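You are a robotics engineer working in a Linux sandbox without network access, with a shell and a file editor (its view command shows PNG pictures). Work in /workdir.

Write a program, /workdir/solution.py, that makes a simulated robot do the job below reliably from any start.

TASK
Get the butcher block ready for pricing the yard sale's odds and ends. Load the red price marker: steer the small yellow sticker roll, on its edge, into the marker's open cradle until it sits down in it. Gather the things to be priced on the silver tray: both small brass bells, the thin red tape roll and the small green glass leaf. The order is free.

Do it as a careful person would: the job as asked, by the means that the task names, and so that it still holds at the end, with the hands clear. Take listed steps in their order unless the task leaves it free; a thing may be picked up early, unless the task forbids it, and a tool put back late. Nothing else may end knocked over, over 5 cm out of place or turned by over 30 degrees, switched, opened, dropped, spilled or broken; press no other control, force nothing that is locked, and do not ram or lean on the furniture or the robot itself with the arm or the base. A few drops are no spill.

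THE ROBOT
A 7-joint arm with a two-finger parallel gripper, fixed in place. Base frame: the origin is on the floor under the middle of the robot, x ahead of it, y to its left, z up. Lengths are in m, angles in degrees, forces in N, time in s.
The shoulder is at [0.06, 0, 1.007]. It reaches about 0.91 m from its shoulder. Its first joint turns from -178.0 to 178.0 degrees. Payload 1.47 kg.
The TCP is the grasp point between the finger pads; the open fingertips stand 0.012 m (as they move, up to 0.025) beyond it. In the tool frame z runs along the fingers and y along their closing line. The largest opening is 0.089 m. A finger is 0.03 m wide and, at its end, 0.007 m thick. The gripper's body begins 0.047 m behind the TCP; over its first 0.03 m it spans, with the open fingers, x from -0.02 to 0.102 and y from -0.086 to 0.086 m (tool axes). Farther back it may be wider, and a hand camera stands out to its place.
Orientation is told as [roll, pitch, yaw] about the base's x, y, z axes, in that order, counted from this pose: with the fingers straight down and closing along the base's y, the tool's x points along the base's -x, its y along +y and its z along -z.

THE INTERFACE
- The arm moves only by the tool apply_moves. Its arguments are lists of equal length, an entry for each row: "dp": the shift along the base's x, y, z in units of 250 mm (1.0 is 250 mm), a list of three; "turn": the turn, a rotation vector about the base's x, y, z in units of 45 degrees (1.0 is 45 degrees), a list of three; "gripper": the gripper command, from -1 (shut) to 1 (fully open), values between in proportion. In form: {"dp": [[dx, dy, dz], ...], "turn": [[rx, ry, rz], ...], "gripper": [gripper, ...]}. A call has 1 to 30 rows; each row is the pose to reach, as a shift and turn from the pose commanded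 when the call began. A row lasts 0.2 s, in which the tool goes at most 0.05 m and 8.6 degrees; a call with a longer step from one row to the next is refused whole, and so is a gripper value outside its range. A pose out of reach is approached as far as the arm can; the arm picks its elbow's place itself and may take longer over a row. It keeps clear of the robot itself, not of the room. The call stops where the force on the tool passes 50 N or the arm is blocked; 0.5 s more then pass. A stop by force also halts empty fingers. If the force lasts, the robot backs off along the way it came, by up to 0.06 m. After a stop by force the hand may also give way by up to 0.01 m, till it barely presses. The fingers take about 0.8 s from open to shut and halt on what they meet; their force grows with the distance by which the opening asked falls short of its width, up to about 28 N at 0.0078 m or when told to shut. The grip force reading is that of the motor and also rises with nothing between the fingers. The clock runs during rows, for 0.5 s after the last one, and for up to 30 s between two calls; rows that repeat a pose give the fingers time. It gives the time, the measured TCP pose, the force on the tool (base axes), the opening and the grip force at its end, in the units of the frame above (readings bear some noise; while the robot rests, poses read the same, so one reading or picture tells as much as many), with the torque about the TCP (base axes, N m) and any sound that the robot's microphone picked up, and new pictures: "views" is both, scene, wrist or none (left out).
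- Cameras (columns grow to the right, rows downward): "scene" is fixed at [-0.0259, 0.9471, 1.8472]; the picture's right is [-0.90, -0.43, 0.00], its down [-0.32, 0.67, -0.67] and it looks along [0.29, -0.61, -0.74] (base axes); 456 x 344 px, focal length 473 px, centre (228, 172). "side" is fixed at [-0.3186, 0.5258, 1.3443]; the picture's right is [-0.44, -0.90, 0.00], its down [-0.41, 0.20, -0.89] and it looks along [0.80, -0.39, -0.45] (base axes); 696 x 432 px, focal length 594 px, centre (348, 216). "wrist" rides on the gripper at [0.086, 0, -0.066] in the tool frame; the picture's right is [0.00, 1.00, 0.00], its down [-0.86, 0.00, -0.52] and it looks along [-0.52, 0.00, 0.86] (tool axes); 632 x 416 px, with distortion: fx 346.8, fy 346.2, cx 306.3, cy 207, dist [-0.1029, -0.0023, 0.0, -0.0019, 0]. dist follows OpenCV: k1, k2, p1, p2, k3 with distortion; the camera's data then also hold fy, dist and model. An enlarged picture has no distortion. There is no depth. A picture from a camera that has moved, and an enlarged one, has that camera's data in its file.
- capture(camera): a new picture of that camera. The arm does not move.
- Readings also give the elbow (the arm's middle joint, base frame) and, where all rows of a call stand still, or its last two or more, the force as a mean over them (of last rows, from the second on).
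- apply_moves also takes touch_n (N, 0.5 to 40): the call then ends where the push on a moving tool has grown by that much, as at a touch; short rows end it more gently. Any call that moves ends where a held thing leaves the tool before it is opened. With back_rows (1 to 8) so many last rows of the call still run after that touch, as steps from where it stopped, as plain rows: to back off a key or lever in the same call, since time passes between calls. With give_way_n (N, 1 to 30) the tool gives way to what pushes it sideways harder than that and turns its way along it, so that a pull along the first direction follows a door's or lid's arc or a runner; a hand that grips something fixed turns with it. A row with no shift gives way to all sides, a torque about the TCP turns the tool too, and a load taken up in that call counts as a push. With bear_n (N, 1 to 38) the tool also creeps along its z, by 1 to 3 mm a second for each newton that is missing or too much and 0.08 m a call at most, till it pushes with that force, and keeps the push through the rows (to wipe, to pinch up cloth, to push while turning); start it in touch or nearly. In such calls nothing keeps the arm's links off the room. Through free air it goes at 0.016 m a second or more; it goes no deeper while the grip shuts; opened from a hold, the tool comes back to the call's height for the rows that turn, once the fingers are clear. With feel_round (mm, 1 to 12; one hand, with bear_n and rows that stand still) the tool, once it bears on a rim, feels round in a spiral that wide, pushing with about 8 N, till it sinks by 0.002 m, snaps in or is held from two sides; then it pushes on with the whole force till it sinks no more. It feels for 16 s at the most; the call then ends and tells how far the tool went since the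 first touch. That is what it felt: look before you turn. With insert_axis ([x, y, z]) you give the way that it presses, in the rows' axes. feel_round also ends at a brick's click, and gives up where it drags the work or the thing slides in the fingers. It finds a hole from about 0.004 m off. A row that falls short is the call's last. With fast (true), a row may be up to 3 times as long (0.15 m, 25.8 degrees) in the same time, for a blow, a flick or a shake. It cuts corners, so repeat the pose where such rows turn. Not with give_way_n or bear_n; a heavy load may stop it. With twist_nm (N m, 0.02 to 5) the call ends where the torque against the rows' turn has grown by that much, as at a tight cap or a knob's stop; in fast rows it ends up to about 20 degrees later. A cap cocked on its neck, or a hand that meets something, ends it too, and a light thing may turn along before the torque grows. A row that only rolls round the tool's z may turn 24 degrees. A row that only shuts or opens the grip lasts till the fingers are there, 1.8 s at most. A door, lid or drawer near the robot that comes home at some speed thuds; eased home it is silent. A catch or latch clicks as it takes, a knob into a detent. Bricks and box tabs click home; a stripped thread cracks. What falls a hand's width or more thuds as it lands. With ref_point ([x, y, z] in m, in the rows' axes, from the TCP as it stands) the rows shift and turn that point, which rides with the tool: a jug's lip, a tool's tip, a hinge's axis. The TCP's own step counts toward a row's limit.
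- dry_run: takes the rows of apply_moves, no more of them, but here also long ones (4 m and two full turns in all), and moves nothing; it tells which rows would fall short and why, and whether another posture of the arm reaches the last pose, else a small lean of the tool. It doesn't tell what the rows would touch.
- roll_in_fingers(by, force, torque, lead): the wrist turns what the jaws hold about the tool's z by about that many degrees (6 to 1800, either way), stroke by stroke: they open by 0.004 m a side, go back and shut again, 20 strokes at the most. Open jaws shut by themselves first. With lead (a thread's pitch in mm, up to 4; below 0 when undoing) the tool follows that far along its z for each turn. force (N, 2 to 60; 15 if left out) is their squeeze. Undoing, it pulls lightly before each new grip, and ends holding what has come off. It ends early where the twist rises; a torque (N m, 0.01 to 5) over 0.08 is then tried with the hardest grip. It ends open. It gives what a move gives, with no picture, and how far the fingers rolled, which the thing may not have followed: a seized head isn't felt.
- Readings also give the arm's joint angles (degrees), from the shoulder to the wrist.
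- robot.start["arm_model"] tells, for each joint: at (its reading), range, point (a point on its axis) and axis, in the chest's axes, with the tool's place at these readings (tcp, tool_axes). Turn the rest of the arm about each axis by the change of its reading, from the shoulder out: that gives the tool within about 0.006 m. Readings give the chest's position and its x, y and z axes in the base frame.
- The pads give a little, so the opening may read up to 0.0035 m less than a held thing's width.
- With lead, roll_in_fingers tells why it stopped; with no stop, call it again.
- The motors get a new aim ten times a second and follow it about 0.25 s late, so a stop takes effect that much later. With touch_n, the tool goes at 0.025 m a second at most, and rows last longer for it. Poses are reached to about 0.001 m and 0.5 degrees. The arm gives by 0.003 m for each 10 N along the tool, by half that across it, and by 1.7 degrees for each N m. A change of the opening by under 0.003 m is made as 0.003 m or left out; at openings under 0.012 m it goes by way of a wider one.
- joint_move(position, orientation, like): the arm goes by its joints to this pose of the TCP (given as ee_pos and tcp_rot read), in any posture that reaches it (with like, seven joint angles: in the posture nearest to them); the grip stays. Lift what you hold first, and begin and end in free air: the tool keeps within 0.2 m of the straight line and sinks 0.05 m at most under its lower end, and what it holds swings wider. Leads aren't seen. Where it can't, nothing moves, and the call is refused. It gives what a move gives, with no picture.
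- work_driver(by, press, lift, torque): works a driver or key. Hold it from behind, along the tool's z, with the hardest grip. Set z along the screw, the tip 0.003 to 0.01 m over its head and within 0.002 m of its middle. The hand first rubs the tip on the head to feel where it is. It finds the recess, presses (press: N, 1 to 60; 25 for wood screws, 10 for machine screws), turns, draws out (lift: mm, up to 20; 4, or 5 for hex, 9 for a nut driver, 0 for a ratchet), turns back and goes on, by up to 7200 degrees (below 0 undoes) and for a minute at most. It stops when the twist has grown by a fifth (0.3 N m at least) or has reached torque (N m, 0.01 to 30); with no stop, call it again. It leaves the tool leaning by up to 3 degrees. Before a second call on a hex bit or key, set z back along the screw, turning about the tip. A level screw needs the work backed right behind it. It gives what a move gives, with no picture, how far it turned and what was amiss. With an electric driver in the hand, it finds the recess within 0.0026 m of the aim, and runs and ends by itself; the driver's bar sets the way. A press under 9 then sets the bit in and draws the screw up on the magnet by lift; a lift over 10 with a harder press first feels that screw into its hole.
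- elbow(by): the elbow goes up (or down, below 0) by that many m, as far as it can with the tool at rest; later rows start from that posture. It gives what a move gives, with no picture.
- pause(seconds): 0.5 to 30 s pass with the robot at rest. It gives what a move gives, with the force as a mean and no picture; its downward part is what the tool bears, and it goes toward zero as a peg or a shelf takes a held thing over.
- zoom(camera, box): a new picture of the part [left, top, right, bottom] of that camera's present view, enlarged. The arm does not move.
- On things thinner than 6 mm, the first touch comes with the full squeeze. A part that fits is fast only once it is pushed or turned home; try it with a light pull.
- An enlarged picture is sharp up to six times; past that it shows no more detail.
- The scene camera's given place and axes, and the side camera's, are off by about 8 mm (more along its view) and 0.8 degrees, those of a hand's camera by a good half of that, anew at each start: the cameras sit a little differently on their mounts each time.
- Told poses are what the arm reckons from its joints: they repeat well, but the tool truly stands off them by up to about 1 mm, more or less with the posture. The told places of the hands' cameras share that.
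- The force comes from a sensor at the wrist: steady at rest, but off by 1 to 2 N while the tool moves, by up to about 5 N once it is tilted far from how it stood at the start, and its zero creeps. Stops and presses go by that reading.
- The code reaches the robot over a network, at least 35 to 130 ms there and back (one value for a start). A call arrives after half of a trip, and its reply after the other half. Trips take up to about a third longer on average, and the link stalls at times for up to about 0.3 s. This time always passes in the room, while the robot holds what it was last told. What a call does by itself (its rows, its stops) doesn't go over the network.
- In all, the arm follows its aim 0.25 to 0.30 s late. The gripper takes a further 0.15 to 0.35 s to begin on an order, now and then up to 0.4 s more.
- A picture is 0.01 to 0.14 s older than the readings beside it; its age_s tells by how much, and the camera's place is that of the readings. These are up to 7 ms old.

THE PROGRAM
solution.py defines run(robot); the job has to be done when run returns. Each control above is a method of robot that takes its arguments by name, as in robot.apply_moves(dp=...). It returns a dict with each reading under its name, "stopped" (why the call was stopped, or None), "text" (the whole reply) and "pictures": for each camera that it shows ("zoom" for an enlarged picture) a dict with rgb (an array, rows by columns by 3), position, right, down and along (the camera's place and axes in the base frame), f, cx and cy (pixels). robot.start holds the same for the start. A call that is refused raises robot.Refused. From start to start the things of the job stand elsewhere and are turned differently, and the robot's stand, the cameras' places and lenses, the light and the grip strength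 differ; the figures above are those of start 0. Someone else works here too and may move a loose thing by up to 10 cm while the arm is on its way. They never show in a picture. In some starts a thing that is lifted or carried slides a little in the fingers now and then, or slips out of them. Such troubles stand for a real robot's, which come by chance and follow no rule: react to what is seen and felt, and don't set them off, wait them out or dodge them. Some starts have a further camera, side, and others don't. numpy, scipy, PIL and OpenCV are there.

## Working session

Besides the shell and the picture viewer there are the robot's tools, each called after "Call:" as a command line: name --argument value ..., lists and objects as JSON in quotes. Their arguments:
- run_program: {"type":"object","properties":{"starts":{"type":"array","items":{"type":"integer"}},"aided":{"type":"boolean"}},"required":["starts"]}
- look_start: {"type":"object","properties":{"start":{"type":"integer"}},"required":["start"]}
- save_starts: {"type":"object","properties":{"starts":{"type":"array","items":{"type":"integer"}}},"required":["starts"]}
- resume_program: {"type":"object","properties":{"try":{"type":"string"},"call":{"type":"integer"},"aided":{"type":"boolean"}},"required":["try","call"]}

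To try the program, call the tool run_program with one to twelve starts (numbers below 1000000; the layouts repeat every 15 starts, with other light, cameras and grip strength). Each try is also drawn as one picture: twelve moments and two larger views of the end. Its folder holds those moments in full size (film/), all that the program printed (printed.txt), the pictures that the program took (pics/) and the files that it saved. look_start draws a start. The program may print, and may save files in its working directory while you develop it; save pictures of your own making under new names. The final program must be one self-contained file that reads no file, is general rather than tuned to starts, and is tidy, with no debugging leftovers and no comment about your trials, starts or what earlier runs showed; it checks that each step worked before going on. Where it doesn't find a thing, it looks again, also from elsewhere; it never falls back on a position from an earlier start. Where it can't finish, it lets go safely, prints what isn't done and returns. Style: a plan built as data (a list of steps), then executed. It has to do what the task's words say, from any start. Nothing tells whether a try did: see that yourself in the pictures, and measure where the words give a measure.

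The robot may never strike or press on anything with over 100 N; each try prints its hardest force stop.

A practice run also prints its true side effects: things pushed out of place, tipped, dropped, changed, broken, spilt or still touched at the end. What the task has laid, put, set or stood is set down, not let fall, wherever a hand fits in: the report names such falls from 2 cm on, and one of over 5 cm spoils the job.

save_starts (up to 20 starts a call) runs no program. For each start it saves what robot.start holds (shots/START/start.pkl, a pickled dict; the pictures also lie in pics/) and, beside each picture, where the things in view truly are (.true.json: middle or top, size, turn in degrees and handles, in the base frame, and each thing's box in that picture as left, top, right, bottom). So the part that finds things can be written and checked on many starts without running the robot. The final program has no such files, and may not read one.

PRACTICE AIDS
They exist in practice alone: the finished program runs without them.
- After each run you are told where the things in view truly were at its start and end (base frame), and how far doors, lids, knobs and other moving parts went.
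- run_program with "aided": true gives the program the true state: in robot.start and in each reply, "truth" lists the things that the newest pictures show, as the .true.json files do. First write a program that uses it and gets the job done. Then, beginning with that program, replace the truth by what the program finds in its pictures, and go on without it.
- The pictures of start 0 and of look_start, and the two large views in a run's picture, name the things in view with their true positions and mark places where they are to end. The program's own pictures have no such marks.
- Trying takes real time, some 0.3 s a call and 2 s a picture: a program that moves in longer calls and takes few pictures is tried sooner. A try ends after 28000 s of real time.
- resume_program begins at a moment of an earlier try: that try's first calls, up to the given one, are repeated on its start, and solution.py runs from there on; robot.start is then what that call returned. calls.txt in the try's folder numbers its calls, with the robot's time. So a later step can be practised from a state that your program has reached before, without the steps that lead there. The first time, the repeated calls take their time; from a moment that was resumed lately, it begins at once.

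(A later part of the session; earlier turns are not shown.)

```bash
cd /workdir && cat src/00_head* src/10_arm* src/20_drive*
```

```text
"""Get the butcher block ready for pricing.

The sticker roll goes into the price marker's cradle; both bells, the red tape roll and the
glass leaf go on the tray. Things are found by fitting their shapes to the pictures, and every
move is checked against a model of the whole arm, since the wrist cannot feel a link's contact.
Lengths are in m and angles in degrees.
"""
from collections import namedtuple
from itertools import product

import cv2
import numpy as np
from scipy import ndimage, optimize
from scipy.spatial import ConvexHull
from scipy.spatial.transform import Rotation

TABLE = 0.805
UP = np.array([0.0, 0.0, 1.0])
HAND_DOWN = np.diag([-1.0, 1.0, -1.0])


class Trouble(Exception):
    """A step did not work out; the message says what was seen or felt."""


class Missing(Trouble):
    """A thing was looked for everywhere, in vain."""


def turn(axis, degrees):
    return Rotation.from_rotvec(np.asarray(axis, float) * degrees, degrees=True).as_matrix()


def heading(degrees):
    return np.array([np.cos(np.radians(degrees)), np.sin(np.radians(degrees)), 0.0])


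def bearing(vector):
    return np.degrees(np.arctan2(vector[1], vector[0]))


def wrap(degrees, period=360.0):
    return (degrees + period / 2) % period - period / 2


def frame(position, axes=np.eye(3)):
    pose = np.eye(4)
    pose[:3, :3], pose[:3, 3] = axes, position
    return pose


def hand_pose(position, yaw, lean=0.0):
    """Fingers down, the camera looking towards yaw; a lean swings them that way."""
    return frame(position, Rotation.from_euler("ZY", (yaw, -lean), degrees=True).as_matrix() @ HAND_DOWN)


def shifted(pose, shift):
    return frame(pose[:3, 3] + shift, pose[:3, :3])


def placed(pose, points):
    return np.asarray(points, float) @ pose[:3, :3].T + pose[:3, 3]


def ring(radius, z, count=24):
    a = np.linspace(0, 2 * np.pi, count, endpoint=False)
    return np.c_[radius * np.cos(a), radius * np.sin(a), np.full(count, z)]


def apart(pose, other):
    return np.linalg.norm(pose[:3, 3] - other[:3, 3])


# ---------------------------------------------------------------- the arm's shape and reach

SHOULDER = np.array([0.06, 0.0, 1.007])
LINKS = ((0, 0, 0), (-90, 0, 0), (90, 0, 0.293), (90, 0.0525, 0), (90, 0.0775, 0.3425),
         (90, 0, 0), (-90, 0.076, 0.097), (0, 0, 0.1498))
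LOWEST_JOINTS = np.array([-150.0, -95, -90, 36, -110, -20, -163])
HIGHEST_JOINTS = np.array([150.0, 95, 90, 157, 110, 118, 163])
SLACK = np.array([15.0, 12, 25, 5, 20, 12, 6])
JOINT_COST = np.array([1.0, 1.0, 0.8, 0.8, 0.4, 0.4, 0.2])
FULL_OPENING = 0.0888
TOOL = 7
CAPSULES = (
    (1, (0, 0, -0.01), (0, 0, 0.085), 0.052),
    (1, (0, -0.108, 0.09), (0, -0.108, 0), 0.052),
    (2, (0, 0, -0.15), (0, 0, -0.06), 0.048),
    (2, (0.022, 0.012, -0.032), (0.05, 0.027, 0), 0.048),
    (2, (0.0525, -0.005, 0), (0.0525, -0.07, 0), 0.048),
    (3, (0.026, -0.028, 0.068), (0.0775, -0.085, 0.068), 0.048),
    (3, (0.0775, -0.085, 0.034), (0.0775, -0.085, 0), 0.048),
    (3, (0.0775, -0.115, 0), (0.0775, -0.19, 0), 0.048),
    (4, (0, 0.012, -0.125), (0, 0.048, -0.07), 0.046),
    (4, (0, 0.049, -0.045), (0, 0.05, 0), 0.044),
    (4, (0, 0.008, -0.09), (0, 0.02, -0.045), 0.04),
    (5, (0, 0, 0.02), (0.076, -0.003, 0), 0.044),
    (5, (0.076, 0.025, 0), (0.076, 0.1, 0), 0.044),
    (TOOL, (0, -0.018, -0.125), (0, -0.018, -0.08), 0.038),
    (TOOL, (0, 0.018, -0.125), (0, 0.018, -0.08), 0.038),
    (TOOL, (-0.012, -0.036, -0.063), (-0.012, 0.036, -0.063), 0.02),
    (TOOL, (0.012, -0.036, -0.063), (0.012, 0.036, -0.063), 0.02),
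    (TOOL, (-0.045, 0, -0.088), (-0.045, 0, -0.11), 0.026),
    (TOOL, (0.05, 0, -0.11), (0.068, 0, -0.095), 0.016),
    (TOOL, (0.087, -0.005, -0.073), (0.087, 0.005, -0.073), 0.026),
)


def link_frames(joints):
    """Frames of the seven links and of the TCP, for each row of joint angles."""
    joints = np.atleast_2d(joints)
    angles = np.radians(np.c_[joints, np.zeros(len(joints))])
    angles[:, 3] = np.pi - angles[:, 3]
    frames = np.empty((len(joints), 8, 4, 4))
    pose = frame(SHOULDER)
    for i, (twist, a, d) in enumerate(LINKS):
        ct, st = np.cos(np.radians(twist)), np.sin(np.radians(twist))
        c, s = np.cos(angles[:, i]), np.sin(angles[:, i])
        step = np.tile([[0, 0, 0, a], [0, 0, -st, -st * d], [0, 0, ct, ct * d], [0, 0, 0, 1]],
                       (len(joints), 1, 1))
        step[:, :3, 0] = np.c_[c, s * ct, s * st]
        step[:, :3, 1] = np.c_[-s, c * ct, c * st]
        pose = frames[:, i] = pose @ step
    return frames


def tool_pose(joints):
    return link_frames(joints)[0, TOOL]


def solve(joints, goals, rounds=25, free=np.ones(7)):
    """Least joint motion to the goal poses, as the arm itself tracks; also which got there."""
    joints = np.array(joints, float, ndmin=2)
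    for _ in range(rounds):
        frames = link_frames(joints)
        tool = frames[:, TOOL]
        twist = Rotation.from_matrix(goals[..., :3, :3] @ tool[:, :3, :3].transpose(0, 2, 1))
        miss = np.c_[goals[..., :3, 3] - tool[:, :3, 3], twist.as_rotvec()]
        if np.abs(miss).max() < 1e-4:
            break
        axes = frames[:, :7, :3, 2] * (free * (1, 1, 1, -1, 1, 1, 1))[:, None]
        levers = tool[:, None, :3, 3] - frames[:, :7, :3, 3]
        rates = np.concatenate([np.cross(axes, levers), axes], axis=2)
        normal = rates.transpose(0, 2, 1) @ rates + 1e-5 * np.eye(6)
        step = np.degrees((rates @ np.linalg.solve(normal, miss[:, :, None]))[:, :, 0])
        joints += step / np.maximum(1, np.abs(step).max(axis=1, keepdims=True) / 20)
    return joints, np.abs(miss).max(axis=1) < 1e-3


def in_range(joints, slack=0.0):
    return ((joints > LOWEST_JOINTS - slack) & (joints < HIGHEST_JOINTS + slack)).all(axis=-1)


def postures(goals, swivels):
    """Joint angles for each goal pose with the upper arm turned by its swivel; also which are possible."""
    goals = np.asarray(goals)
    wrists = goals[:, :3, 3] - 0.25 * goals[:, :3, 2] - SHOULDER
    stretch = np.clip((np.linalg.norm(wrists, axis=1) - 0.3) / 0.42, 0, 1)
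    seeds = np.tile([0.0, 0, 0, 0, 0, 65, 0], (len(goals), 1))
    seeds[:, 0] = bearing(wrists.T) + swivels * (1 - 0.75 * stretch)
    seeds[:, 1], seeds[:, 2], seeds[:, 3] = 85 * stretch - 20, -swivels, 145 - 95 * stretch
    seeds[:, 4] = 0.7 * stretch * swivels
    level = link_frames(seeds)[:, TOOL, :3, :3].transpose(0, 2, 1) @ goals[:, :3, :3]
    seeds[:, 6] = bearing(level[:, :2, 0].T)
    joints, reached = solve(seeds, goals, free=np.arange(7) != 2)
    joints = wrap(joints)
    return joints, reached & in_range(joints)


def part_way(start, end, share):
    """The poses that share of the straight way from start to end."""
    spin = Rotation.from_matrix(end[..., :3, :3] @ np.swapaxes(start[..., :3, :3], -1, -2))
    poses = start + share * (end - start)
    poses[..., :3, :3] = Rotation.from_rotvec(share * spin.as_rotvec()).as_matrix() @ start[..., :3, :3]
    return poses


def tip_depth(opening):
    """How far the fingertips stand beyond the TCP: they swing on links 55 mm long."""
    return np.sqrt(0.055 ** 2 - (opening / 2 - 0.0089) ** 2) - 0.030


def arm_balls(opening, load=()):
    """The arm as rows of (link, x, y, z, radius), with balls for what it holds."""
    rows = []
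    for link, start, end, radius in CAPSULES:
        count = 2 + int(np.linalg.norm(np.subtract(end, start)) / (0.8 * radius))
        rows += [(link, *point, radius) for point in np.linspace(start, end, count)]
    tip = tip_depth(opening)
    for side in (-1, 1):
        for out, back, radius in ((0.024, 0.074, 0.019), (0.018, 0.054, 0.018), (0.007, 0.036, 0.016)):
            rows.append((TOOL, 0, side * (opening / 2 + out), tip - back, radius))
        rows += [(TOOL, x, side * (opening / 2 + 0.004), tip - back, 0.007)
                 for x in (-0.009, 0.009) for back in (0.007, 0.02)]
    return np.array(rows + [(TOOL, *ball) for ball in load])


class Cone:
    """An upright solid of revolution with a straight side."""

    def __init__(self, foot, top, radius, top_radius=None, middle=(0, 0)):
        self.middle, self.foot, self.top, self.radius = middle, foot, top, radius
        self.flare = 0.0 if top_radius is None else top_radius - radius

    def distance(self, points):
        out = np.hypot(points[..., 0] - self.middle[0], points[..., 1] - self.middle[1]) - self.radius
        up, height = points[..., 2] - self.foot, self.top - self.foot
        t = np.clip((out * self.flare + up * height) / (self.flare ** 2 + height ** 2), 0, 1)
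        side = np.hypot(out - t * self.flare, up - t * height)
        ends = np.maximum(-up, up - height)
        within = out < self.flare * np.clip(up / height, 0, 1)
        return np.where(within, np.maximum(ends, -side), side)


class Block:
    """A box, given by its ranges along x, y and z."""

    def __init__(self, *ranges):
        self.middle, self.half = np.mean(ranges, axis=1), np.ptp(ranges, axis=1) / 2
        self.corners = np.array(list(product(*ranges)))

    def distance(self, points):
        out = np.abs(points - self.middle) - self.half
        return np.linalg.norm(np.maximum(out, 0), axis=-1) + np.minimum(out.max(axis=-1), 0)


POST = Cone(0.7, 2.0, 0.045, middle=(-0.095, 0.17))
PEDESTAL = Cone(0.7, 1.05, 0.065, middle=SHOULDER)
WORK_SQUARE = 0.44


class Space:
    """Where the arm is free: its gap to the things, to a level below and to itself.

    The hand's gap to a low thing counts as more than it is: the hand would feel that, and it would not tip.
    A hand that feels its way may come closer still, and its fingertips may go below the level.
    It keeps within a square round the lamp, since the room beyond the block is not known.
    """

    def __init__(self, things, level, balls, feeling=False):
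        self.things, self.level, self.ease = things, level, 4.0 if feeling else 2.0
        self.links, self.balls = balls[:, 0].astype(int), balls[:, 1:]
        self.aloft = self.balls[:, 3] > (0.017 if feeling else 0)

    def gaps(self, joints, fence=None):
        """The least gap for each row of joint angles; none where the TCP is beyond a plane of the fence."""
        frames = link_frames(joints)
        carriers = frames[:, self.links]
        points = (carriers[..., :3, :3] @ self.balls[:, :3, None])[..., 0] + carriers[..., :3, 3]
        radii, hand = self.balls[:, 3], self.links == TOOL
        near, far = self.links <= 2, (self.links >= 5) & (radii > 0.017)
        between = np.linalg.norm(points[:, near, None] - points[:, None, far], axis=-1)
        gaps = [self.ease * (points[..., 2] - self.level - radii)[:, self.aloft],
                POST.distance(points) - radii - 0.01,
                PEDESTAL.distance(points[:, far]) - radii[far] - 0.01,
                (between - radii[near, None]).min(axis=1) - radii[far] - 0.01]
        low = hand | ((points[..., 2] - radii).min(axis=0) < TABLE + 0.17)
        for thing in self.things:
            parts, ease = (slice(None), 1) if thing.shape.tall else (low, self.ease)
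            gap = thing.distance(points[:, parts]) - radii[parts]
            gaps.append(np.where(hand[parts], ease * gap, gap - 0.012))
            if thing.shape.tall:
                out = np.abs(points[:, hand, :2] - thing.place[:2]).max(axis=-1)
                gaps.append(self.ease * (WORK_SQUARE - out - radii[hand]))
        if fence is not None:
            gaps.append(-np.sign(frames[:, TOOL, :, 3] @ fence.T))
        return np.min([part.min(axis=1) for part in gaps], axis=0)

    def glide_gaps(self, joints, ends):
        """Least gap, and last joint angles, of straight tool moves from each row of joints."""
        joints = np.atleast_2d(joints)
        starts = link_frames(joints)[:, TOOL]
        count = 1 + int(np.abs((ends - starts)[:, :3] * [0.12, 0.12, 0.12, 1]).max() / 0.025)
        gap = np.full(len(joints), np.inf)
        for i in range(count):
            joints, reached = solve(joints, part_way(starts, ends, (i + 1) / count), 6)
            gap = np.where(reached & in_range(joints, SLACK), np.minimum(gap, self.gaps(joints)), -1)
        return gap, joints


def tightness(gap):
    return np.clip(1 - gap / 0.05, 0, None) ** 2


def effort(joints, others):
    return np.linalg.norm((others - joints) * JOINT_COST, axis=-1)


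class Route:
    """The search for a way between two postures that keeps a wanted gap, except close to its ends."""

    def __init__(self, space, start, goal, wanted, fence):
        self.space, self.ends, self.wanted, self.fence = space, np.array([start, goal]), wanted, fence
        self.end_gaps = space.gaps(self.ends) - 0.004

    def free_part(self, start, end):
        """The postures on the straight way from start to end, as far as it is free; and if all of it is."""
        line = np.linspace(start, end, 2 + int(effort(start, end) / 1.5))[1:]
        needed = (self.end_gaps + 0.04 * self.wanted * effort(line[:, None], self.ends)).min(axis=1)
        for first in range(0, len(line), 24):
            part = slice(first, first + 24)
            tight = self.space.gaps(line[part], self.fence) < np.minimum(needed[part], self.wanted)
            if tight.any():
                return line[:first + tight.argmax()], False
        return line, True

    def samples(self, count, rng):
        """Free postures to try: most with the fingers down and drawn in between the ends, some near an end."""
        def between(values, margin):
            return rng.uniform(min(values) - margin, max(values) + margin, count)

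        tools = link_frames(self.ends)[:, TOOL, :3, 3]
        outs = (tools - SHOULDER)[:, :2]
        reaches = 0.2 + rng.random(count) ** 1.3 * (np.linalg.norm(outs, axis=1).max() - 0.16)
        heights = rng.uniform(self.space.level + 0.04, max(TABLE + 0.19, tools[:, 2].max() + 0.04), count)
        goals = [hand_pose(SHOULDER * (1, 1, 0) + (reach, 0, height), 180, lean)
                 for reach, height, lean in zip(reaches, heights, rng.normal(-8, 14, count))]
        joints, reached = postures(goals, between([0, *-self.ends[:, 2]], 25))
        joints = np.tile(joints, (3, 1, 1))
        joints[..., 0] += [between(bearing(outs.T), 15) for _ in joints]
        joints[..., 6] = [between(self.ends[:, 6], 30) for _ in joints]
        near = self.ends[rng.integers(2, size=count // 2)] + rng.normal(size=(count // 2, 7)) * 8 / JOINT_COST
        joints = rng.permutation(np.vstack([*joints[:, reached], near]))
        return joints[in_range(joints, SLACK) & (self.space.gaps(joints, self.fence) > self.wanted)][:count // 2]

    def search(self, targets):
        """Grow a tree from either end towards the targets until the two meet."""
        trees = [[[end]] for end in self.ends]
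        for count, target in enumerate([self.ends[1], *targets]):
            tips = []
            for tree in trees[::-1 if count % 2 else 1]:
                branch = tree[np.argmin(effort(target, np.array([branch[-1] for branch in tree])))]
                line, arrived = self.free_part(branch[-1], target)
                line = line if arrived else line[:-2]
                tree += [branch + [joints] for joints in line[::-10]]
                if not len(line):
                    break
                target = line[-1]
                tips.append(branch + [target])
            if len(tips) == 2 and arrived:
                first, second = tips[::-1 if count % 2 else 1]
                return first + second[-2::-1]
        return None

    def shorten(self, way, rng):
        """Cut the way's corners, and draw the remaining ones in."""
        for _ in range(4):
            way = self.skipping(way)
            for i in list(range(1, len(way) - 1)) * 6:
                straight = way[i - 1] + rng.uniform(0.2, 0.8) * (way[i + 1] - way[i - 1])
                corner = way[i] + rng.random(7) ** 2 * (straight - way[i])
                if self.free_part(way[i - 1], corner)[1] and self.free_part(corner, way[i + 1])[1]:
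                    way[i] = corner
        return self.skipping(way)[1:]

    def skipping(self, way):
        kept, i = way[:1], 0
        while i < len(way) - 1:
            i = next(j for j in range(len(way) - 1, i, -1) if j == i + 1 or self.free_part(way[i], way[j])[1])
            kept.append(way[i])
        return kept


def find_path(space, start, goal, rng, ground=None):
    """Joint waypoints from start to goal with as wide a gap as can be had, or None.

    With points on the ground given, the TCP stays low and between them where it can.
    """
    fence = None
    if ground is not None:
        tools = link_frames([start, goal])[:, TOOL, :3, 3]
        outline = ConvexHull(np.vstack([ground, tools[:, :2]])).equations - (0, 0, 0.015)
        fence = np.vstack([np.insert(outline, 2, 0, axis=1), (0, 0, 1, -max(TABLE + 0.17, *tools[:, 2]) - 0.02)])
    for wanted, count, bounds in ((0.04, 400, fence), (0.028, 1000, fence), (0.018, 2500, fence), (0.018, 4000, None)):
        route = Route(space, start, goal, wanted, bounds)
        way = route.search(route.samples(count, rng))
        if way:
            return route.shorten(way, rng)
    return None


def hops(start, way):
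    """The way cut into pieces short enough for one joint move each."""
    pieces = []
    for begin, end in zip([start] + way, way):
        count = 1 + int(effort(begin, end) / 40)
        pieces += list(np.linspace(begin, end, count + 1)[1:])
    return pieces


# ---------------------------------------------------------------- driving the arm

class Arm:
    """The robot's controls, with the newest readings and the pose last commanded."""

    def __init__(self, robot):
        self.robot, self.command = robot, 1.0
        self.note(robot.start)

    def note(self, reply, aim=None):
        self.joints = np.array(reply["joint angles"])
        self.opening, self.squeeze = reply["opening"], reply["grasp_force"]
        axes = Rotation.from_euler("xyz", reply["tcp_rot"], degrees=True).as_matrix()
        self.pose = frame(reply["ee_pos"], axes @ HAND_DOWN)
        stopped = reply["stopped"]
        arrived = aim is not None and not stopped and apart(aim, self.pose) < 0.004
        self.aim = aim if arrived else self.pose
        return stopped

    def glide(self, end, step=0.03, **options):
        """Move the tool in a straight line; returns why it was stopped, if it was."""
        shift = end[:3, 3] - self.aim[:3, 3]
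        spin = Rotation.from_matrix(end[:3, :3] @ self.aim[:3, :3].T).as_rotvec(degrees=True)
        count = int(np.clip(np.ceil(max(np.linalg.norm(shift) / step, np.linalg.norm(spin) / 6)), 1, 30))
        shares = np.arange(1, count + 1)[:, None] / count
        reply = self.robot.apply_moves(dp=(shares * shift / 0.25).tolist(), turn=(shares * spin / 45).tolist(),
                                       gripper=[self.command] * count, **options)
        return self.note(reply, end)

    def set_fingers(self, opening):
        """Ask for this opening from the next move on; one under 12 mm is taken as shut."""
        self.command = min(2 * float(opening) / FULL_OPENING - 1, 1.0) if opening > 0.012 else -1.0

    def grip(self, opening, rise=0.0):
        """Open or shut the fingers, with the tool at rest or slowly rising by so much."""
        self.set_fingers(opening)
        if rise:
            return self.glide(shifted(self.aim, rise * UP), 0.001)
        reply = self.robot.apply_moves(dp=[[0, 0, 0]] * 2, turn=[[0, 0, 0]] * 2, gripper=[self.command] * 2)
        return self.note(reply, self.aim)

    def hop(self, joints):
        """Move joint by joint; the robot may refuse that."""
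        pose = tool_pose(joints)
        angles = Rotation.from_matrix(pose[:3, :3] @ HAND_DOWN).as_euler("xyz", degrees=True)
        reply = self.robot.joint_move(position=pose[:3, 3].tolist(), orientation=angles.tolist(), like=joints.tolist())
        return self.note(reply, pose)
```

```bash
cd /workdir && cat src/30_things.py src/40_view.py
```

```text
# ---------------------------------------------------------------- the things

Grip = namedtuple("Grip", "yaws leans lean_cost opening width height beyond rise aside corner spare_yaws",
                  defaults=(0, 0, 0, 0, 0, ()))
Grip.__doc__ = """How a thing is taken.

yaws, spare_yaws: the hand's yaws against the thing, of first and of second choice
leans, lean_cost: the hand's leans, and what ten degrees of lean cost
opening, width: the fingers' opening on the way in, and once they hold it
height, beyond: the fingertips' height over its foot, and how far beyond that they feel for the ground
rise: how far the hand rises while it shuts, so that the thing does not bear on a loose one under it
aside, corner: how far aside of its middle the pads meet, and how far towards a leaning finger's low corner
"""
Look = namedtuple("Look", "colour parts holes levels", defaults=((), (0.0,)))
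Look.__doc__ = """How a thing is known: its colour, the convex parts that have it and those that lack it,
and the heights over the block at which its foot may be."""
Shape = namedtuple("Shape", "solids period look grip bulk fallen tall", defaults=(None, (), None, False))
Shape.__doc__ = """A kind of thing: the solids to keep clear of, the yaw after which it looks the same (0 if it is
round), its look and its grip, the balls that enclose it when carried, and its shape once fallen over."""


def turned(*profile):
    """Points of a solid of revolution, from pairs of radius and height."""
    return np.vstack([ring(radius, z, 36) for radius, z in profile])


def rounded(xs, ys, zs, radius):
    """Points of a box whose upright edges are rounded."""
    corners = product((xs[0] + radius, xs[1] - radius), (ys[0] + radius, ys[1] - radius), zs)
    return np.vstack([ring(radius, 0, 16) + corner for corner in corners])


def star(outline, height):
    """The slices of a flat star, from the points round one half of it."""
    points = [*outline, *[(x, -y) for x, y in outline[-2::-1]]]
    return [np.array([(*point, z) for point in ((0, 0), *pair) for z in (0, height)]) for pair in zip(points, points[1:])]


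ALL_ROUND = range(0, 360, 15)
ROLL_RADIUS = 0.0285
SEAT = 0.049
STACK_TOP = 0.084
TRAY_FLOOR = 0.005
TRAY_ROOM = np.array([0.098, 0.068])

LAMP = Shape(
    [Cone(0, 0.02, 0.085), Cone(0, 0.5, 0.028), Cone(0.457, 0.675, 0.156, 0.064)], 0,
    Look("pale", [turned((0.0825, 0.006))]), tall=True)
CARTON = Shape(
    [Block((-0.075, 0.075), (-0.0425, 0.0425), (0, 0.115))], 180,
    Look("maroon", [rounded((-0.075, 0.075), (-0.0425, 0.0425), (0, 0.115), 0.002)]))
STACK = Shape(
    [Cone(0, STACK_TOP, 0.059)], 0,
    Look("unlike wood", [turned((0.057, 0), (0.057, STACK_TOP))]))
MARKER = Shape(
    [Block((-0.065, 0.05), (-0.149, 0.035), (0, 0.055)), Block((-0.05, 0.05), (-0.125, -0.033), (0, 0.075)),
     Block((-0.021, 0.021), (-0.034, 0.034), (0, 0.067)), Cone(0, 0.101, 0.022, middle=(0, -0.069))], 360,
    Look("red", [rounded((-0.048, 0.048), (-0.11, 0.035), (0.004, 0.043), 0.005),
                 rounded((-0.048, 0.048), (-0.11, -0.033), (0.004, 0.073), 0.005),
                 rounded((-0.022, 0.022), (-0.034, 0.034), (0.04, 0.067), 0.003)],
         [turned((0.02, 0.092), (0.02, 0.1)) + (0, -0.069, 0)]))
TRAY = Shape(
    [Block((x - 0.004, x + 0.004), (-0.08, 0.08), (0, 0.012)) for x in (-0.106, 0.106)]
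    + [Block((-0.11, 0.11), (y - 0.004, y + 0.004), (0, 0.012)) for y in (-0.076, 0.076)], 180,
    Look("unlike wood", [rounded((-0.11, 0.11), (-0.08, 0.08), (0.011, 0.012), 0.021)]))
FLAT_ROLL = Shape(
    [Cone(0, 0.03, ROLL_RADIUS)], 0,
    Look("yellow", [turned((ROLL_RADIUS, 0), (ROLL_RADIUS, 0.03))]),
    Grip(ALL_ROUND, (-55, -50, -45, -40), 0, opening=0.078, width=0.057, height=0.003, corner=0.011),
    [(0, 0, 0.015, 0.033)])
ROLL = Shape(
    [Block((-0.015, 0.015), (-0.026, 0.026), (0, 0.057))], 180,
    Look("yellow", [turned((ROLL_RADIUS, -0.015), (ROLL_RADIUS, 0.015))[:, ::-1] + ROLL_RADIUS * UP], levels=(0, SEAT)),
    Grip((-90, 90), range(-40, 41, 5), 6, opening=0.055, width=0.03, height=0.027),
    [(0, 0, ROLL_RADIUS, 0.031)], FLAT_ROLL)
TAPE = Shape(
    [Cone(0, 0.012, 0.046)], 0,
    Look("red", [turned((0.0452, 0.002), (0.0452, 0.011))], [turned((0.0368, 0.012))], (0, STACK_TOP)),
    Grip(ALL_ROUND, (-10, 0, 10), 80, opening=0.036, width=0.016, height=0.002, rise=0.007, aside=0.0375),
    np.c_[ring(0.038, 0.006, 12), np.full(12, 0.009)])
BELL_POINTS = turned((0.0148, 0.001), (0.0068, 0.023), (0.001, 0.034))
TIPPED_BELL = Shape(
    [Block((-0.006, 0.032), (-0.016, 0.016), (0, 0.031))], 360,
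    Look("brass", [placed(frame(0.015 * UP, turn((0, 1, 0), 110)), BELL_POINTS)]),
    Grip((0, 180, -20, 20, 160, 200), range(-30, 31, 10), 25, opening=0.05, width=0.03, height=0.004),
    [(0.009, 0, 0.015, 0.022)])
BELL = Shape(
    [Cone(0, 0.034, 0.016, 0.006)], 0,
    Look("brass", [BELL_POINTS]),
    Grip(ALL_ROUND, range(-45, 46, 5), 25, opening=0.048, width=0.029, beyond=0.005, corner=0.011),
    [(0, 0, 0.014, 0.017)], TIPPED_BELL)
LEAF = Shape(
    [Block((-0.04, 0.036), (-0.006, 0.006), (0, 0.005)), Block((-0.016, 0.016), (-0.026, 0.026), (0, 0.005))], 360,
    Look("green", star([(0.031, 0), (0.0165, 0.009), (0.0135, 0.021), (-0.0005, 0.0135), (-0.0155, 0.023),
                        (-0.0225, 0.009), (-0.0385, 0)], 0.006), levels=(0.005,)),
    Grip((0, 180), (-9, -6, -4, -2, 0, 2, 4, 6, 9), 500, opening=0.066, width=0.051, beyond=0.008,
         spare_yaws=(-137, -43, 43, 137)),
    [(x, y, 0.003, 0.007) for x, y in ((-0.035, 0), (0.031, 0), *product((-0.012, 0.012), (-0.02, 0.02)))])

SHAPES = {"lamp": LAMP, "carton": CARTON, "tape stack": STACK, "price marker": MARKER, "tray": TRAY,
          "sticker roll": ROLL, "red tape roll": TAPE, "glass leaf": LEAF, "first bell": BELL, "second bell": BELL}


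class Thing:
    """A shape at its place: x, y and z of its foot, and its yaw."""

    def __init__(self, shape, place):
        self.shape, self.place = shape, np.array(place, float)
        self.pose = frame(self.place[:3], turn(UP, self.place[3]))

    def local(self, points):
        return (points - self.pose[:3, 3]) @ self.pose[:3, :3]

    def distance(self, points):
        points = self.local(points)
        return np.min([solid.distance(points) for solid in self.shape.solids], axis=0)

    def stands_at(self, foot):
        """Whether this is the small thing with that foot, or a low one that the foot is in or on."""
        if self.shape.grip:
            return np.linalg.norm(self.place[:3] - foot) < 0.003
        return not self.shape.tall and self.distance(foot) < 0.003


def grasps(thing):
    """Tool poses that take the thing, and what each costs."""
    grip, poses, costs = thing.shape.grip, [], []
    tip = tip_depth(grip.opening if grip.beyond else grip.width)
    for yaw, lean, aside in product([*grip.yaws, *grip.spare_yaws], grip.leans, {-grip.aside, grip.aside}):
        hand = hand_pose((0, 0, 0), yaw, lean)
        pinch = placed(hand, (np.clip(lean / 20, -1, 1) * grip.corner, aside, tip))
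        lowest = placed(hand, (np.sign(lean) * 0.014, 0, tip))
        poses.append(thing.pose @ shifted(hand, (-pinch[0], -pinch[1], grip.height - lowest[2])))
        costs.append(grip.lean_cost * (lean / 10) ** 2 + 100 * (yaw in grip.spare_yaws))
    return np.array(poses), np.array(costs, float)


# ---------------------------------------------------------------- pictures

EYE = np.array([0.086, 0.0, -0.066])
LINE_OF_SIGHT = np.array([-0.55, 0.0, 0.835])
CELL = 0.003
WOOD_FROM_GREY = np.array([0.11, 0.10])


def ramp(values, zero, one):
    return np.clip((values - zero) / (one - zero), 0, 1)


# How well a pixel has each colour, from its red over green (a), its green over blue (b) and its
# brightness (c): all as logarithms, and counted from those of the block's wood.
COLOURS = {
    "pale": lambda a, b, c: ramp(a + b, -0.05, -0.16) * ramp(c, -0.6, -0.3),
    "unlike wood": lambda a, b, c: np.max([ramp(a + b, -0.05, -0.16), ramp(a, 0.15, 0.3), ramp(b, 0.1, 0.2)], axis=0),
    "maroon": lambda a, b, c: ramp(b - 0.3 * np.maximum(a, 0) + 0.1 * c, -0.06, -0.14) * ramp(c, 0.2, -0.1),
    "red": lambda a, b, c: ramp(a, 0.12, 0.42),
    "yellow": lambda a, b, c: ramp(b, 0.25, 0.55) * ramp(a, 0.5, 0.35),
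    "green": lambda a, b, c: ramp(b - a, 0.1, 0.28) * ramp(a, -0.02, -0.08) * ramp(b, 0.65, 0.55),
    "brass": lambda a, b, c: ramp(b, 0.05, 0.17) * ramp(a, -0.09, -0.04) * ramp(a, 0.25, 0.15) * ramp(b, 0.6, 0.45),
}


def fingers(opening):
    """Convex parts of the fingers and their links, in the tool frame."""
    pad, tip = opening / 2, tip_depth(opening)
    boxes = (Block((-0.016, 0.016), (pad - 0.001, pad + 0.01), (tip - 0.045, tip + 0.001)),
             Block((-0.018, 0.018), (pad - 0.004, pad + 0.04), (tip - 0.075, tip - 0.036)))
    return [box.corners * (1, side, 1) for box in boxes for side in (-1, 1)]


def silhouette(parts, holes, size):
    """A mask that is filled within the hull of each part's points, and empty within the holes'."""
    mask = np.zeros(size, np.uint8)
    for i, points in enumerate([*parts, *holes] if mask.size else ()):
        hull = cv2.convexHull(np.int32(16 * np.clip(points, -3000, 3000)))
        cv2.fillConvexPoly(mask, hull, 255 * (i < len(parts)), cv2.LINE_AA, 4)
    return mask


def bands(mask, width):
    """The strips just inside and just outside of a mask's outline."""
    mask, brush = np.uint8(mask > 200), cv2.getStructuringElement(cv2.MORPH_ELLIPSE, (2 * width + 1,) * 2)
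    return mask > cv2.erode(mask, brush), cv2.dilate(mask, brush) > mask


class View:
    """A picture freed of distortion, with its camera, its colours and the part that the hand leaves free."""

    def __init__(self, picture):
        self.focal = np.array([picture["f"], picture.get("fy") or picture["f"]])
        self.centre = np.array([picture["cx"], picture["cy"]]) - 0.5
        self.told = self.camera = frame(picture["position"], np.transpose([picture[k] for k in ("right", "down", "along")]))
        lens = np.vstack([np.c_[np.diag(self.focal), self.centre], UP])
        self.rgb = cv2.undistort(np.ascontiguousarray(picture["rgb"]), lens, picture.get("dist"))
        self.size, self.free = self.rgb.shape[1::-1], np.ones(self.rgb.shape[:2], np.float32)
        self.wood, self.layers = np.zeros(3), {}

    def tones(self):
        red, green, blue = cv2.split(np.log(cv2.GaussianBlur(self.rgb.astype(np.float32), (0, 0), 1.0) + 8))
        return np.dstack([red - green, green - blue, green])

    def project(self, points):
        seen = (points - self.camera[:3, 3]) @ self.camera[:3, :3]
        return self.centre + self.focal * seen[..., :2] / np.maximum(seen[..., 2:], 0.01)

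    def sample(self, image, points):
        """The image's values at a grid of points in the room, and 0 outside the picture."""
        return cv2.remap(image, self.project(points).astype(np.float32), None, cv2.INTER_LINEAR)

    def layer(self, colour):
        """From 1 where a pixel has the colour to -1 where it has not; 0 where the hand hides it."""
        if colour not in self.layers:
            match = COLOURS[colour](*np.moveaxis(self.tones() - self.wood, 2, 0))
            self.layers[colour] = ((2 * match - 1) * self.free).astype(np.float32)
        return self.layers[colour]

    def cover(self, pose, parts, holes=(), margin=12):
        """The window that the parts fall in, their silhouette there, and which share of them is in the picture."""
        parts, holes = ([self.project(placed(pose, points)) for points in group] for group in (parts, holes))
        points = np.vstack(parts + holes)
        low = np.clip(points.min(axis=0) - margin, 0, self.size).astype(int)
        high = np.clip(points.max(axis=0) + margin, 0, self.size).astype(int)
        mask = silhouette([part - low for part in parts], [hole - low for hole in holes], (high - low)[::-1])
        inside = ((points >= 0) & (points < self.size)).all(axis=1).mean()
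        return np.s_[low[1]:high[1], low[0]:high[0]], mask, inside

    def hide(self, pose, parts):
        window, mask, _ = self.cover(pose, parts)
        if mask.size:
            self.free[window][cv2.dilate(mask, np.ones((15, 15))) > 0] = 0

    def overlap(self, thing):
        """How much of the thing's colour its silhouette covers, less how much of it lies just outside."""
        look = thing.shape.look
        window, mask, _ = self.cover(thing.pose, look.parts, look.holes)
        if not mask.size:
            return 0.0
        weights = 1.5 * mask.astype(np.float32) - 0.5 * cv2.dilate(mask, np.ones((15, 15))).astype(np.float32)
        return float((self.layer(look.colour)[window] * weights).sum()) / 255

    def rating(self, thing):
        """How well the thing's outline parts its colour from the others (up to 1), and which share of it shows."""
        look = thing.shape.look
        window, mask, inside = self.cover(thing.pose, look.parts, look.holes)
        if not mask.any():
            return 0.0, 0.0
        inner, outer = bands(mask, int(np.clip(np.sqrt(np.count_nonzero(mask)) / 8, 4, 11)))
        free, layer = self.free[window], self.layer(look.colour)[window]
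        means = [layer[band].sum() / max(free[band].sum(), 1) for band in (inner, outer)]
        return (means[0] - means[1]) / 2, inside * free[inner].sum() / max(inner.sum(), 1)


def grid(middle, half, z):
    offsets = np.arange(-half, half + CELL / 2, CELL)
    x, y = np.meshgrid(middle[0] + offsets, middle[1] + offsets)
    return np.dstack([x, y, np.full_like(x, z)])


def wood_tone(views, middle):
    """The block's tone in one camera's views: the common one that has grey at the right distance."""
    points = grid(middle, 0.28, TABLE)
    tones = np.vstack([view.sample(view.tones(), points)[view.sample(view.free, points) > 0.99] for view in views])
    edges = np.arange(-0.3, 0.5, 0.01)
    counts = [np.histogram2d(*(tones[:, :2] + shift).T, (edges, edges))[0] for shift in (0, WOOD_FROM_GREY)]
    both = np.prod([ndimage.gaussian_filter(count, 1.5) for count in counts], axis=0)
    peak = edges[list(np.unravel_index(both.argmax(), both.shape))] + 0.005
    return np.median(tones[np.argsort(np.abs(tones[:, :2] - peak).sum(axis=1))[:len(tones) // 4]], axis=0)


def fit(thing, views, step=0.004, free_height=False):
    """The thing moved to where its silhouette covers most of its colour."""
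    axes = np.diag([step, step, step, 1200 * step])[[True, True, free_height, thing.shape.period > 0]]

    def moved(steps):
        return Thing(thing.shape, thing.place + steps @ axes)

    simplex = np.vstack([np.zeros(len(axes)), np.eye(len(axes))])
    best = optimize.minimize(lambda steps: -sum(view.overlap(moved(steps)) for view in views), simplex[0],
                             method="Nelder-Mead", options=dict(initial_simplex=simplex, xatol=0.02, fatol=1e9, maxfev=200))
    return moved(best.x)


def stencil(look, yaw):
    """Weights on a grid that add up what lies just inside the outline from above, less what lies just outside."""
    half = int(np.linalg.norm(np.vstack(look.parts)[:, :2], axis=1).max() / CELL) + 5
    parts, holes = ([half + (points @ turn(UP, -yaw))[:, :2] / CELL for points in group] for group in (look.parts, look.holes))
    inner, outer = bands(silhouette(parts, holes, (2 * half + 1,) * 2), 3)
    return np.float32(inner / inner.sum() - outer / outer.sum())


def detect(shape, views, middle, half):
    """The shape at its likeliest places within a square on the block."""
    look, found = shape.look, []
    yaws, points = range(0, shape.period or 1, 10), np.vstack(look.parts)
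    widest = points[np.argmax(np.linalg.norm(points[:, :2], axis=1) + 0.01 * points[:, 2]), 2]
    for level in look.levels:
        plane = grid(middle, half + 0.12, TABLE + level + widest)
        votes = sum(view.sample(view.layer(look.colour), plane) for view in views)
        votes /= 0.5 + sum(view.sample(view.free, plane) for view in views)
        scores = np.array([cv2.filter2D(votes, -1, stencil(look, yaw)) for yaw in yaws])
        scores[:, np.abs(plane[..., :2] - middle[:2]).max(axis=2) > half] = -2
        peaks = np.argwhere((scores > 0.2) & (scores == ndimage.maximum_filter(scores, (5, 11, 11), mode="wrap")))
        for yaw, row, column in sorted(peaks, key=lambda peak: -scores[tuple(peak)])[:4]:
            found.append(fit(Thing(shape, (*plane[row, column, :2], TABLE + level, yaws[yaw])), views))
    return found


class Mount:
    """How the hand camera truly sits, found from how the room's details shift between its pictures."""

    SPREAD = np.array([0.004, 0.004, 0.008, 0.007, 0.007, 0.007])

    def __init__(self):
        self.error, self.pictures, self.pairs = np.zeros(6), [], []

    def correction(self, error):
        error = error * self.SPREAD
        return frame(error[:3], Rotation.from_rotvec(error[3:]).as_matrix())

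    def misses(self, error, pairs):
        """How far the two rays to each detail are from meeting, in thousandths of a radian."""
        correction, misses = self.correction(error), []
        for told, rays in pairs:
            cameras = told @ correction
            rays = rays @ cameras[:, :3, :3].transpose(0, 2, 1)
            normals = np.cross(cameras[1, :3, 3] - cameras[0, :3, 3], rays)
            misses.append(1000 * (normals[0] * rays[1]).sum(axis=1) / np.linalg.norm(normals, axis=(0, 2)))
        return np.concatenate([*misses, 5 * error])

    def learn(self, view):
        """Take a new view in; returns the correction for the told camera poses."""
        points, marks = cv2.SIFT_create(1200, contrastThreshold=0.02).detectAndCompute(view.rgb, np.uint8(view.free))
        if len(points) > 20:
            rays = np.c_[(cv2.KeyPoint_convert(points) - 0.25 - view.centre) / view.focal, np.ones(len(points))]
            for told, old_rays, old_marks in self.pictures:
                matches = [best for best, second in cv2.BFMatcher().knnMatch(marks, old_marks, k=2)
                           if best.distance < 0.75 * second.distance]
                if len(matches) > 8 and apart(told, view.told) > 0.03:
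                    pair = np.array([view.told, told]), np.stack([(rays[m.queryIdx], old_rays[m.trainIdx]) for m in matches], 1)
                    self.pairs.append((pair[0], pair[1][:, np.abs(self.misses(self.error, [pair])[:-6]) < 35]))
            self.pictures.append((view.told, rays, marks))
        for scale in (9, 3, 1.5):
            self.error = optimize.least_squares(self.misses, self.error, loss="cauchy", f_scale=scale,
                                                args=(self.pairs,), xtol=1e-4).x
        return self.correction(self.error)
```

```bash
cd /workdir && cat src/45_sight.py
```

```text
# ---------------------------------------------------------------- what is where

SURE = 0.5
PLAIN = 0.65
BLOCK_HALF = 0.32
MOVED_HALF = 0.13

Sighting = namedtuple("Sighting", "rating share view")


def blocked(points, eyes, things):
    """For each point, whether one of the things stands between it and its eye."""
    line = points + np.linspace(0.08, 1, 30)[:, None, None] * (eyes - points)
    return np.min([np.ones(line.shape[:2])] + [thing.distance(line) for thing in things], axis=(0, 1)) < 0


class Sight:
    """The things' places, kept up to date from the hand camera's pictures.

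    For each thing, `support` holds the views that bear its place out. For each one that was lost,
    `lost` holds where it was last and how many views there were by then.
    """

    def __init__(self, robot, arm):
        self.robot, self.arm, self.mount = robot, arm, Mount()
        self.things, self.support, self.lost = {}, {}, {}
        self.views, self.ground, self.handled = [], [], set()
        self.correction, self.wood = np.eye(4), np.zeros(3)

    # ---- taking pictures

    def hand_view(self, picture):
        view = View(picture)
        view.hide(self.arm.pose, fingers(self.arm.opening))
        return view

    def add(self, view):
        """Keep a view; the first ones also tell the camera's true seat and the tone of the wood."""
        self.views.append(view)
        if len(self.views) <= 10:
            self.correction = self.mount.learn(view)
        if len(self.views) <= 5:
            self.wood = wood_tone(self.views, self.things["lamp"].place)
        for kept in self.views:
            kept.camera, kept.wood, kept.layers = kept.told @ self.correction, self.wood, {}

    def snap(self, load):
        """Take a picture, leaving out what the hand holds, and note what it plainly shows to have been moved."""
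        view = self.hand_view(self.robot.capture(camera="wrist")["pictures"]["wrist"])
        if load:
            view.hide(self.arm.pose @ load.pose, load.shape.look.parts)
        self.add(view)
        for name, thing in list(self.things.items()):
            if name != "lamp" and any(seen.rating < 0.2 for seen in self.sightings(name, thing, [view])):
                self.find(name, [view], thing.place, MOVED_HALF, PLAIN)

    # ---- keeping the record

    def others(self, name):
        return [thing for other, thing in self.things.items() if other != name]

    def note(self, name, thing, views=()):
        self.things[name], self.support[name] = thing, list(views)[-5:]
        self.ground += list(placed(thing.pose, 0.9 * np.vstack(thing.shape.look.parts)[::5])[:, :2])

    def lose(self, name, point):
        self.things.pop(name, None)
        self.lost[name] = point, len(self.views)

    def refit(self, name, thing, views):
        """Note the thing where the views have it; off its level, too, if they show that from two sides."""
        tray, (x, y, z, yaw) = self.things.get("tray"), thing.place
        if tray and thing.shape.grip and z < TABLE + 0.01 and (np.abs(tray.local(thing.place[:3])[:2]) < TRAY_ROOM).all():
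            thing = Thing(thing.shape, (x, y, TABLE + TRAY_FLOOR, yaw))
        thing = fit(thing, views)
        lines = np.array([(view.camera - thing.pose)[:3, 3] / apart(view.camera, thing.pose) for view in views])
        if thing.shape.grip and (lines @ lines.T).min() < 0.93:
            raised = fit(thing, views, free_height=True)
            if abs(raised.place[2] - thing.place[2]) > 0.006 and raised.place[2] > TABLE - 0.002:
                thing = raised
        self.note(name, thing, views)

    # ---- finding

    def sightings(self, name, thing, views, least=0.4):
        """What each of the views has of the thing, if it should show at least that share of it; the best first."""
        points = np.vstack(thing.shape.look.parts)
        points = placed(thing.pose, points[points[:, 2] > points[:, 2].mean() - 1e-6][::3] + 0.005 * UP)
        found = []
        for view in views:
            rating, share = view.rating(thing)
            clear = share > least and 1 - blocked(points, view.camera[:3, 3], self.others(name)).mean()
            if clear > 0.5:
                found.append(Sighting(rating, share * clear, view))
        return sorted(found, key=lambda seen: -seen.rating)

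    def find(self, name, views, middle, half, sure=SURE):
        """Look for the thing in a square on the block; tells whether it was found with a rating over `sure`.

        It may have fallen over once it has been handled, and it cannot stand within a big thing or its twin.
        """
        shape, best = SHAPES[name], None
        rivals = [other for other in self.others(name) if not other.shape.grip or other.shape.look.colour == shape.look.colour]
        fallen = detect(shape.fallen, views, middle, half) if shape.fallen and name in self.handled else []
        for thing in detect(shape, views, middle, half) + fallen:
            core = thing.place[:3] + (0.025 * UP if thing.place[2] > TABLE + 0.01 else 0)
            sightings = self.sightings(name, thing, views)
            good = [seen for seen in sightings if seen.rating > SURE]
            if sum(seen.share for seen in good) > 0.75 and all(rival.distance(core) > 0.004 for rival in rivals):
                rating = np.mean([seen.rating for seen in sightings[:2]]) - (0.05 if thing in fallen else 0)
                if rating > sure:
                    sure, best = rating, (thing, [seen.view for seen in good[::-1]])
        if best:
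            self.refit(name, *best)
        return best is not None

    def follow(self, name):
        """Bring a thing's place up to date from the newest view; it is lost if that should show it and does not."""
        before, view = self.things[name], self.views[-1]
        if not self.sightings(name, before, [view], 0.2):
            return True
        now = fit(before, [view])
        rating, gain = view.rating(now)[0], view.rating(now)[0] - view.rating(before)[0]
        gone = rating < 0.3 or apart(now.pose, before.pose) > 0.012 and gain > 0.15
        if (gone or rating < PLAIN) and self.find(name, [view], before.place, MOVED_HALF, SURE if gone else max(SURE, rating + 0.1)):
            return True
        if gone:
            self.lose(name, before.place[:3])
            return False
        agreeing = [old for old in self.support[name] if old is not view and old.rating(now)[0] > old.rating(before)[0] - 0.25]
        self.refit(name, before, agreeing + [view])
        return True

    def find_lamp(self, pictures):
        """Find the lamp's foot where the pictures of the cameras agree on it; tells whether they do."""
        hand = self.hand_view(pictures["wrist"])
        fixed = [View(picture) for camera, picture in pictures.items() if camera != "wrist"]
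        eye, line = fixed[0].camera[:3, 3], fixed[0].camera[:3, 2]
        middle, votes = eye + line * (TABLE - eye[2]) / line[2], []
        for view in [hand, *fixed]:
            view.wood = wood_tone([view], middle)
            for thing in detect(LAMP, [view], middle, 0.45):
                votes += [(*thing.place[:3], seen.rating - 0.3, apart(view.camera, thing.pose))
                          for seen in self.sightings("lamp", thing, [view]) if seen.rating > 0.3]
        if not votes:
            return False
        places, weights, ranges = np.split(np.array(votes), (3, 4), axis=1)
        agreeing = weights.T * (np.linalg.norm(places[:, None] - places, axis=2) < 0.05)
        weights = agreeing[agreeing.sum(axis=1).argmax()]
        if weights.sum() < 0.3:
            return False
        self.note("lamp", Thing(LAMP, (*np.average(places, axis=0, weights=weights / ranges[:, 0] ** 2), 0)))
        self.add(hand)
        return True

    def find_all(self):
        """Look for everything anew, in all the views so far."""
        lamp = self.things["lamp"]
        self.things.clear()
        self.ground.clear()
        if not self.find("lamp", self.views, lamp.place, 0.04):
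            self.note("lamp", lamp)
        for name in list(SHAPES)[1:]:
            self.find(name, self.views, lamp.place, BLOCK_HALF)

    def least_seen(self, views, middle, half):
        """The point of a square on the block round which the views have shown least."""
        points = grid(middle, half, TABLE + 0.02)[::6, ::6]
        seen = np.zeros(points.shape[:2])
        for view in views:
            hidden = blocked(points.reshape(-1, 3), view.camera[:3, 3], self.things.values())
            seen += view.sample(view.free, points) * ~hidden.reshape(seen.shape)
        on_block = np.abs(points[..., :2] - self.things["lamp"].place[:2]).max(axis=2) < BLOCK_HALF - 0.03
        vacant = np.min([thing.distance(points) for thing in self.things.values()], axis=0) > 0
        wanted = ndimage.gaussian_filter(0.25 ** seen * (on_block & vacant), 2.5, mode="constant")
        return points[np.unravel_index(wanted.argmax(), seen.shape)]

    def under_tips(self, name, goals, colour):
        """For each grasp and each of the two fingers, whether its tip would come down on that colour."""
        opening, views = self.things[name].shape.grip.opening, self.support[name]
        tips = [(x, side * (opening / 2 + out), tip_depth(opening))
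                for side, x, out in product((-1, 1), (-0.016, -0.008, 0, 0.008, 0.016), (-0.002, 0.004, 0.01))]
        points = np.array([placed(goal, tips) for goal in goals])
        low = points[..., 2] < TABLE + 0.01
        points[..., 2] = TABLE + 0.004
        votes = sum(view.sample(view.layer(colour), points) for view in views)
        return (low & (votes > 0.5 * len(views))).reshape(len(goals), 2, -1).any(axis=2)
```

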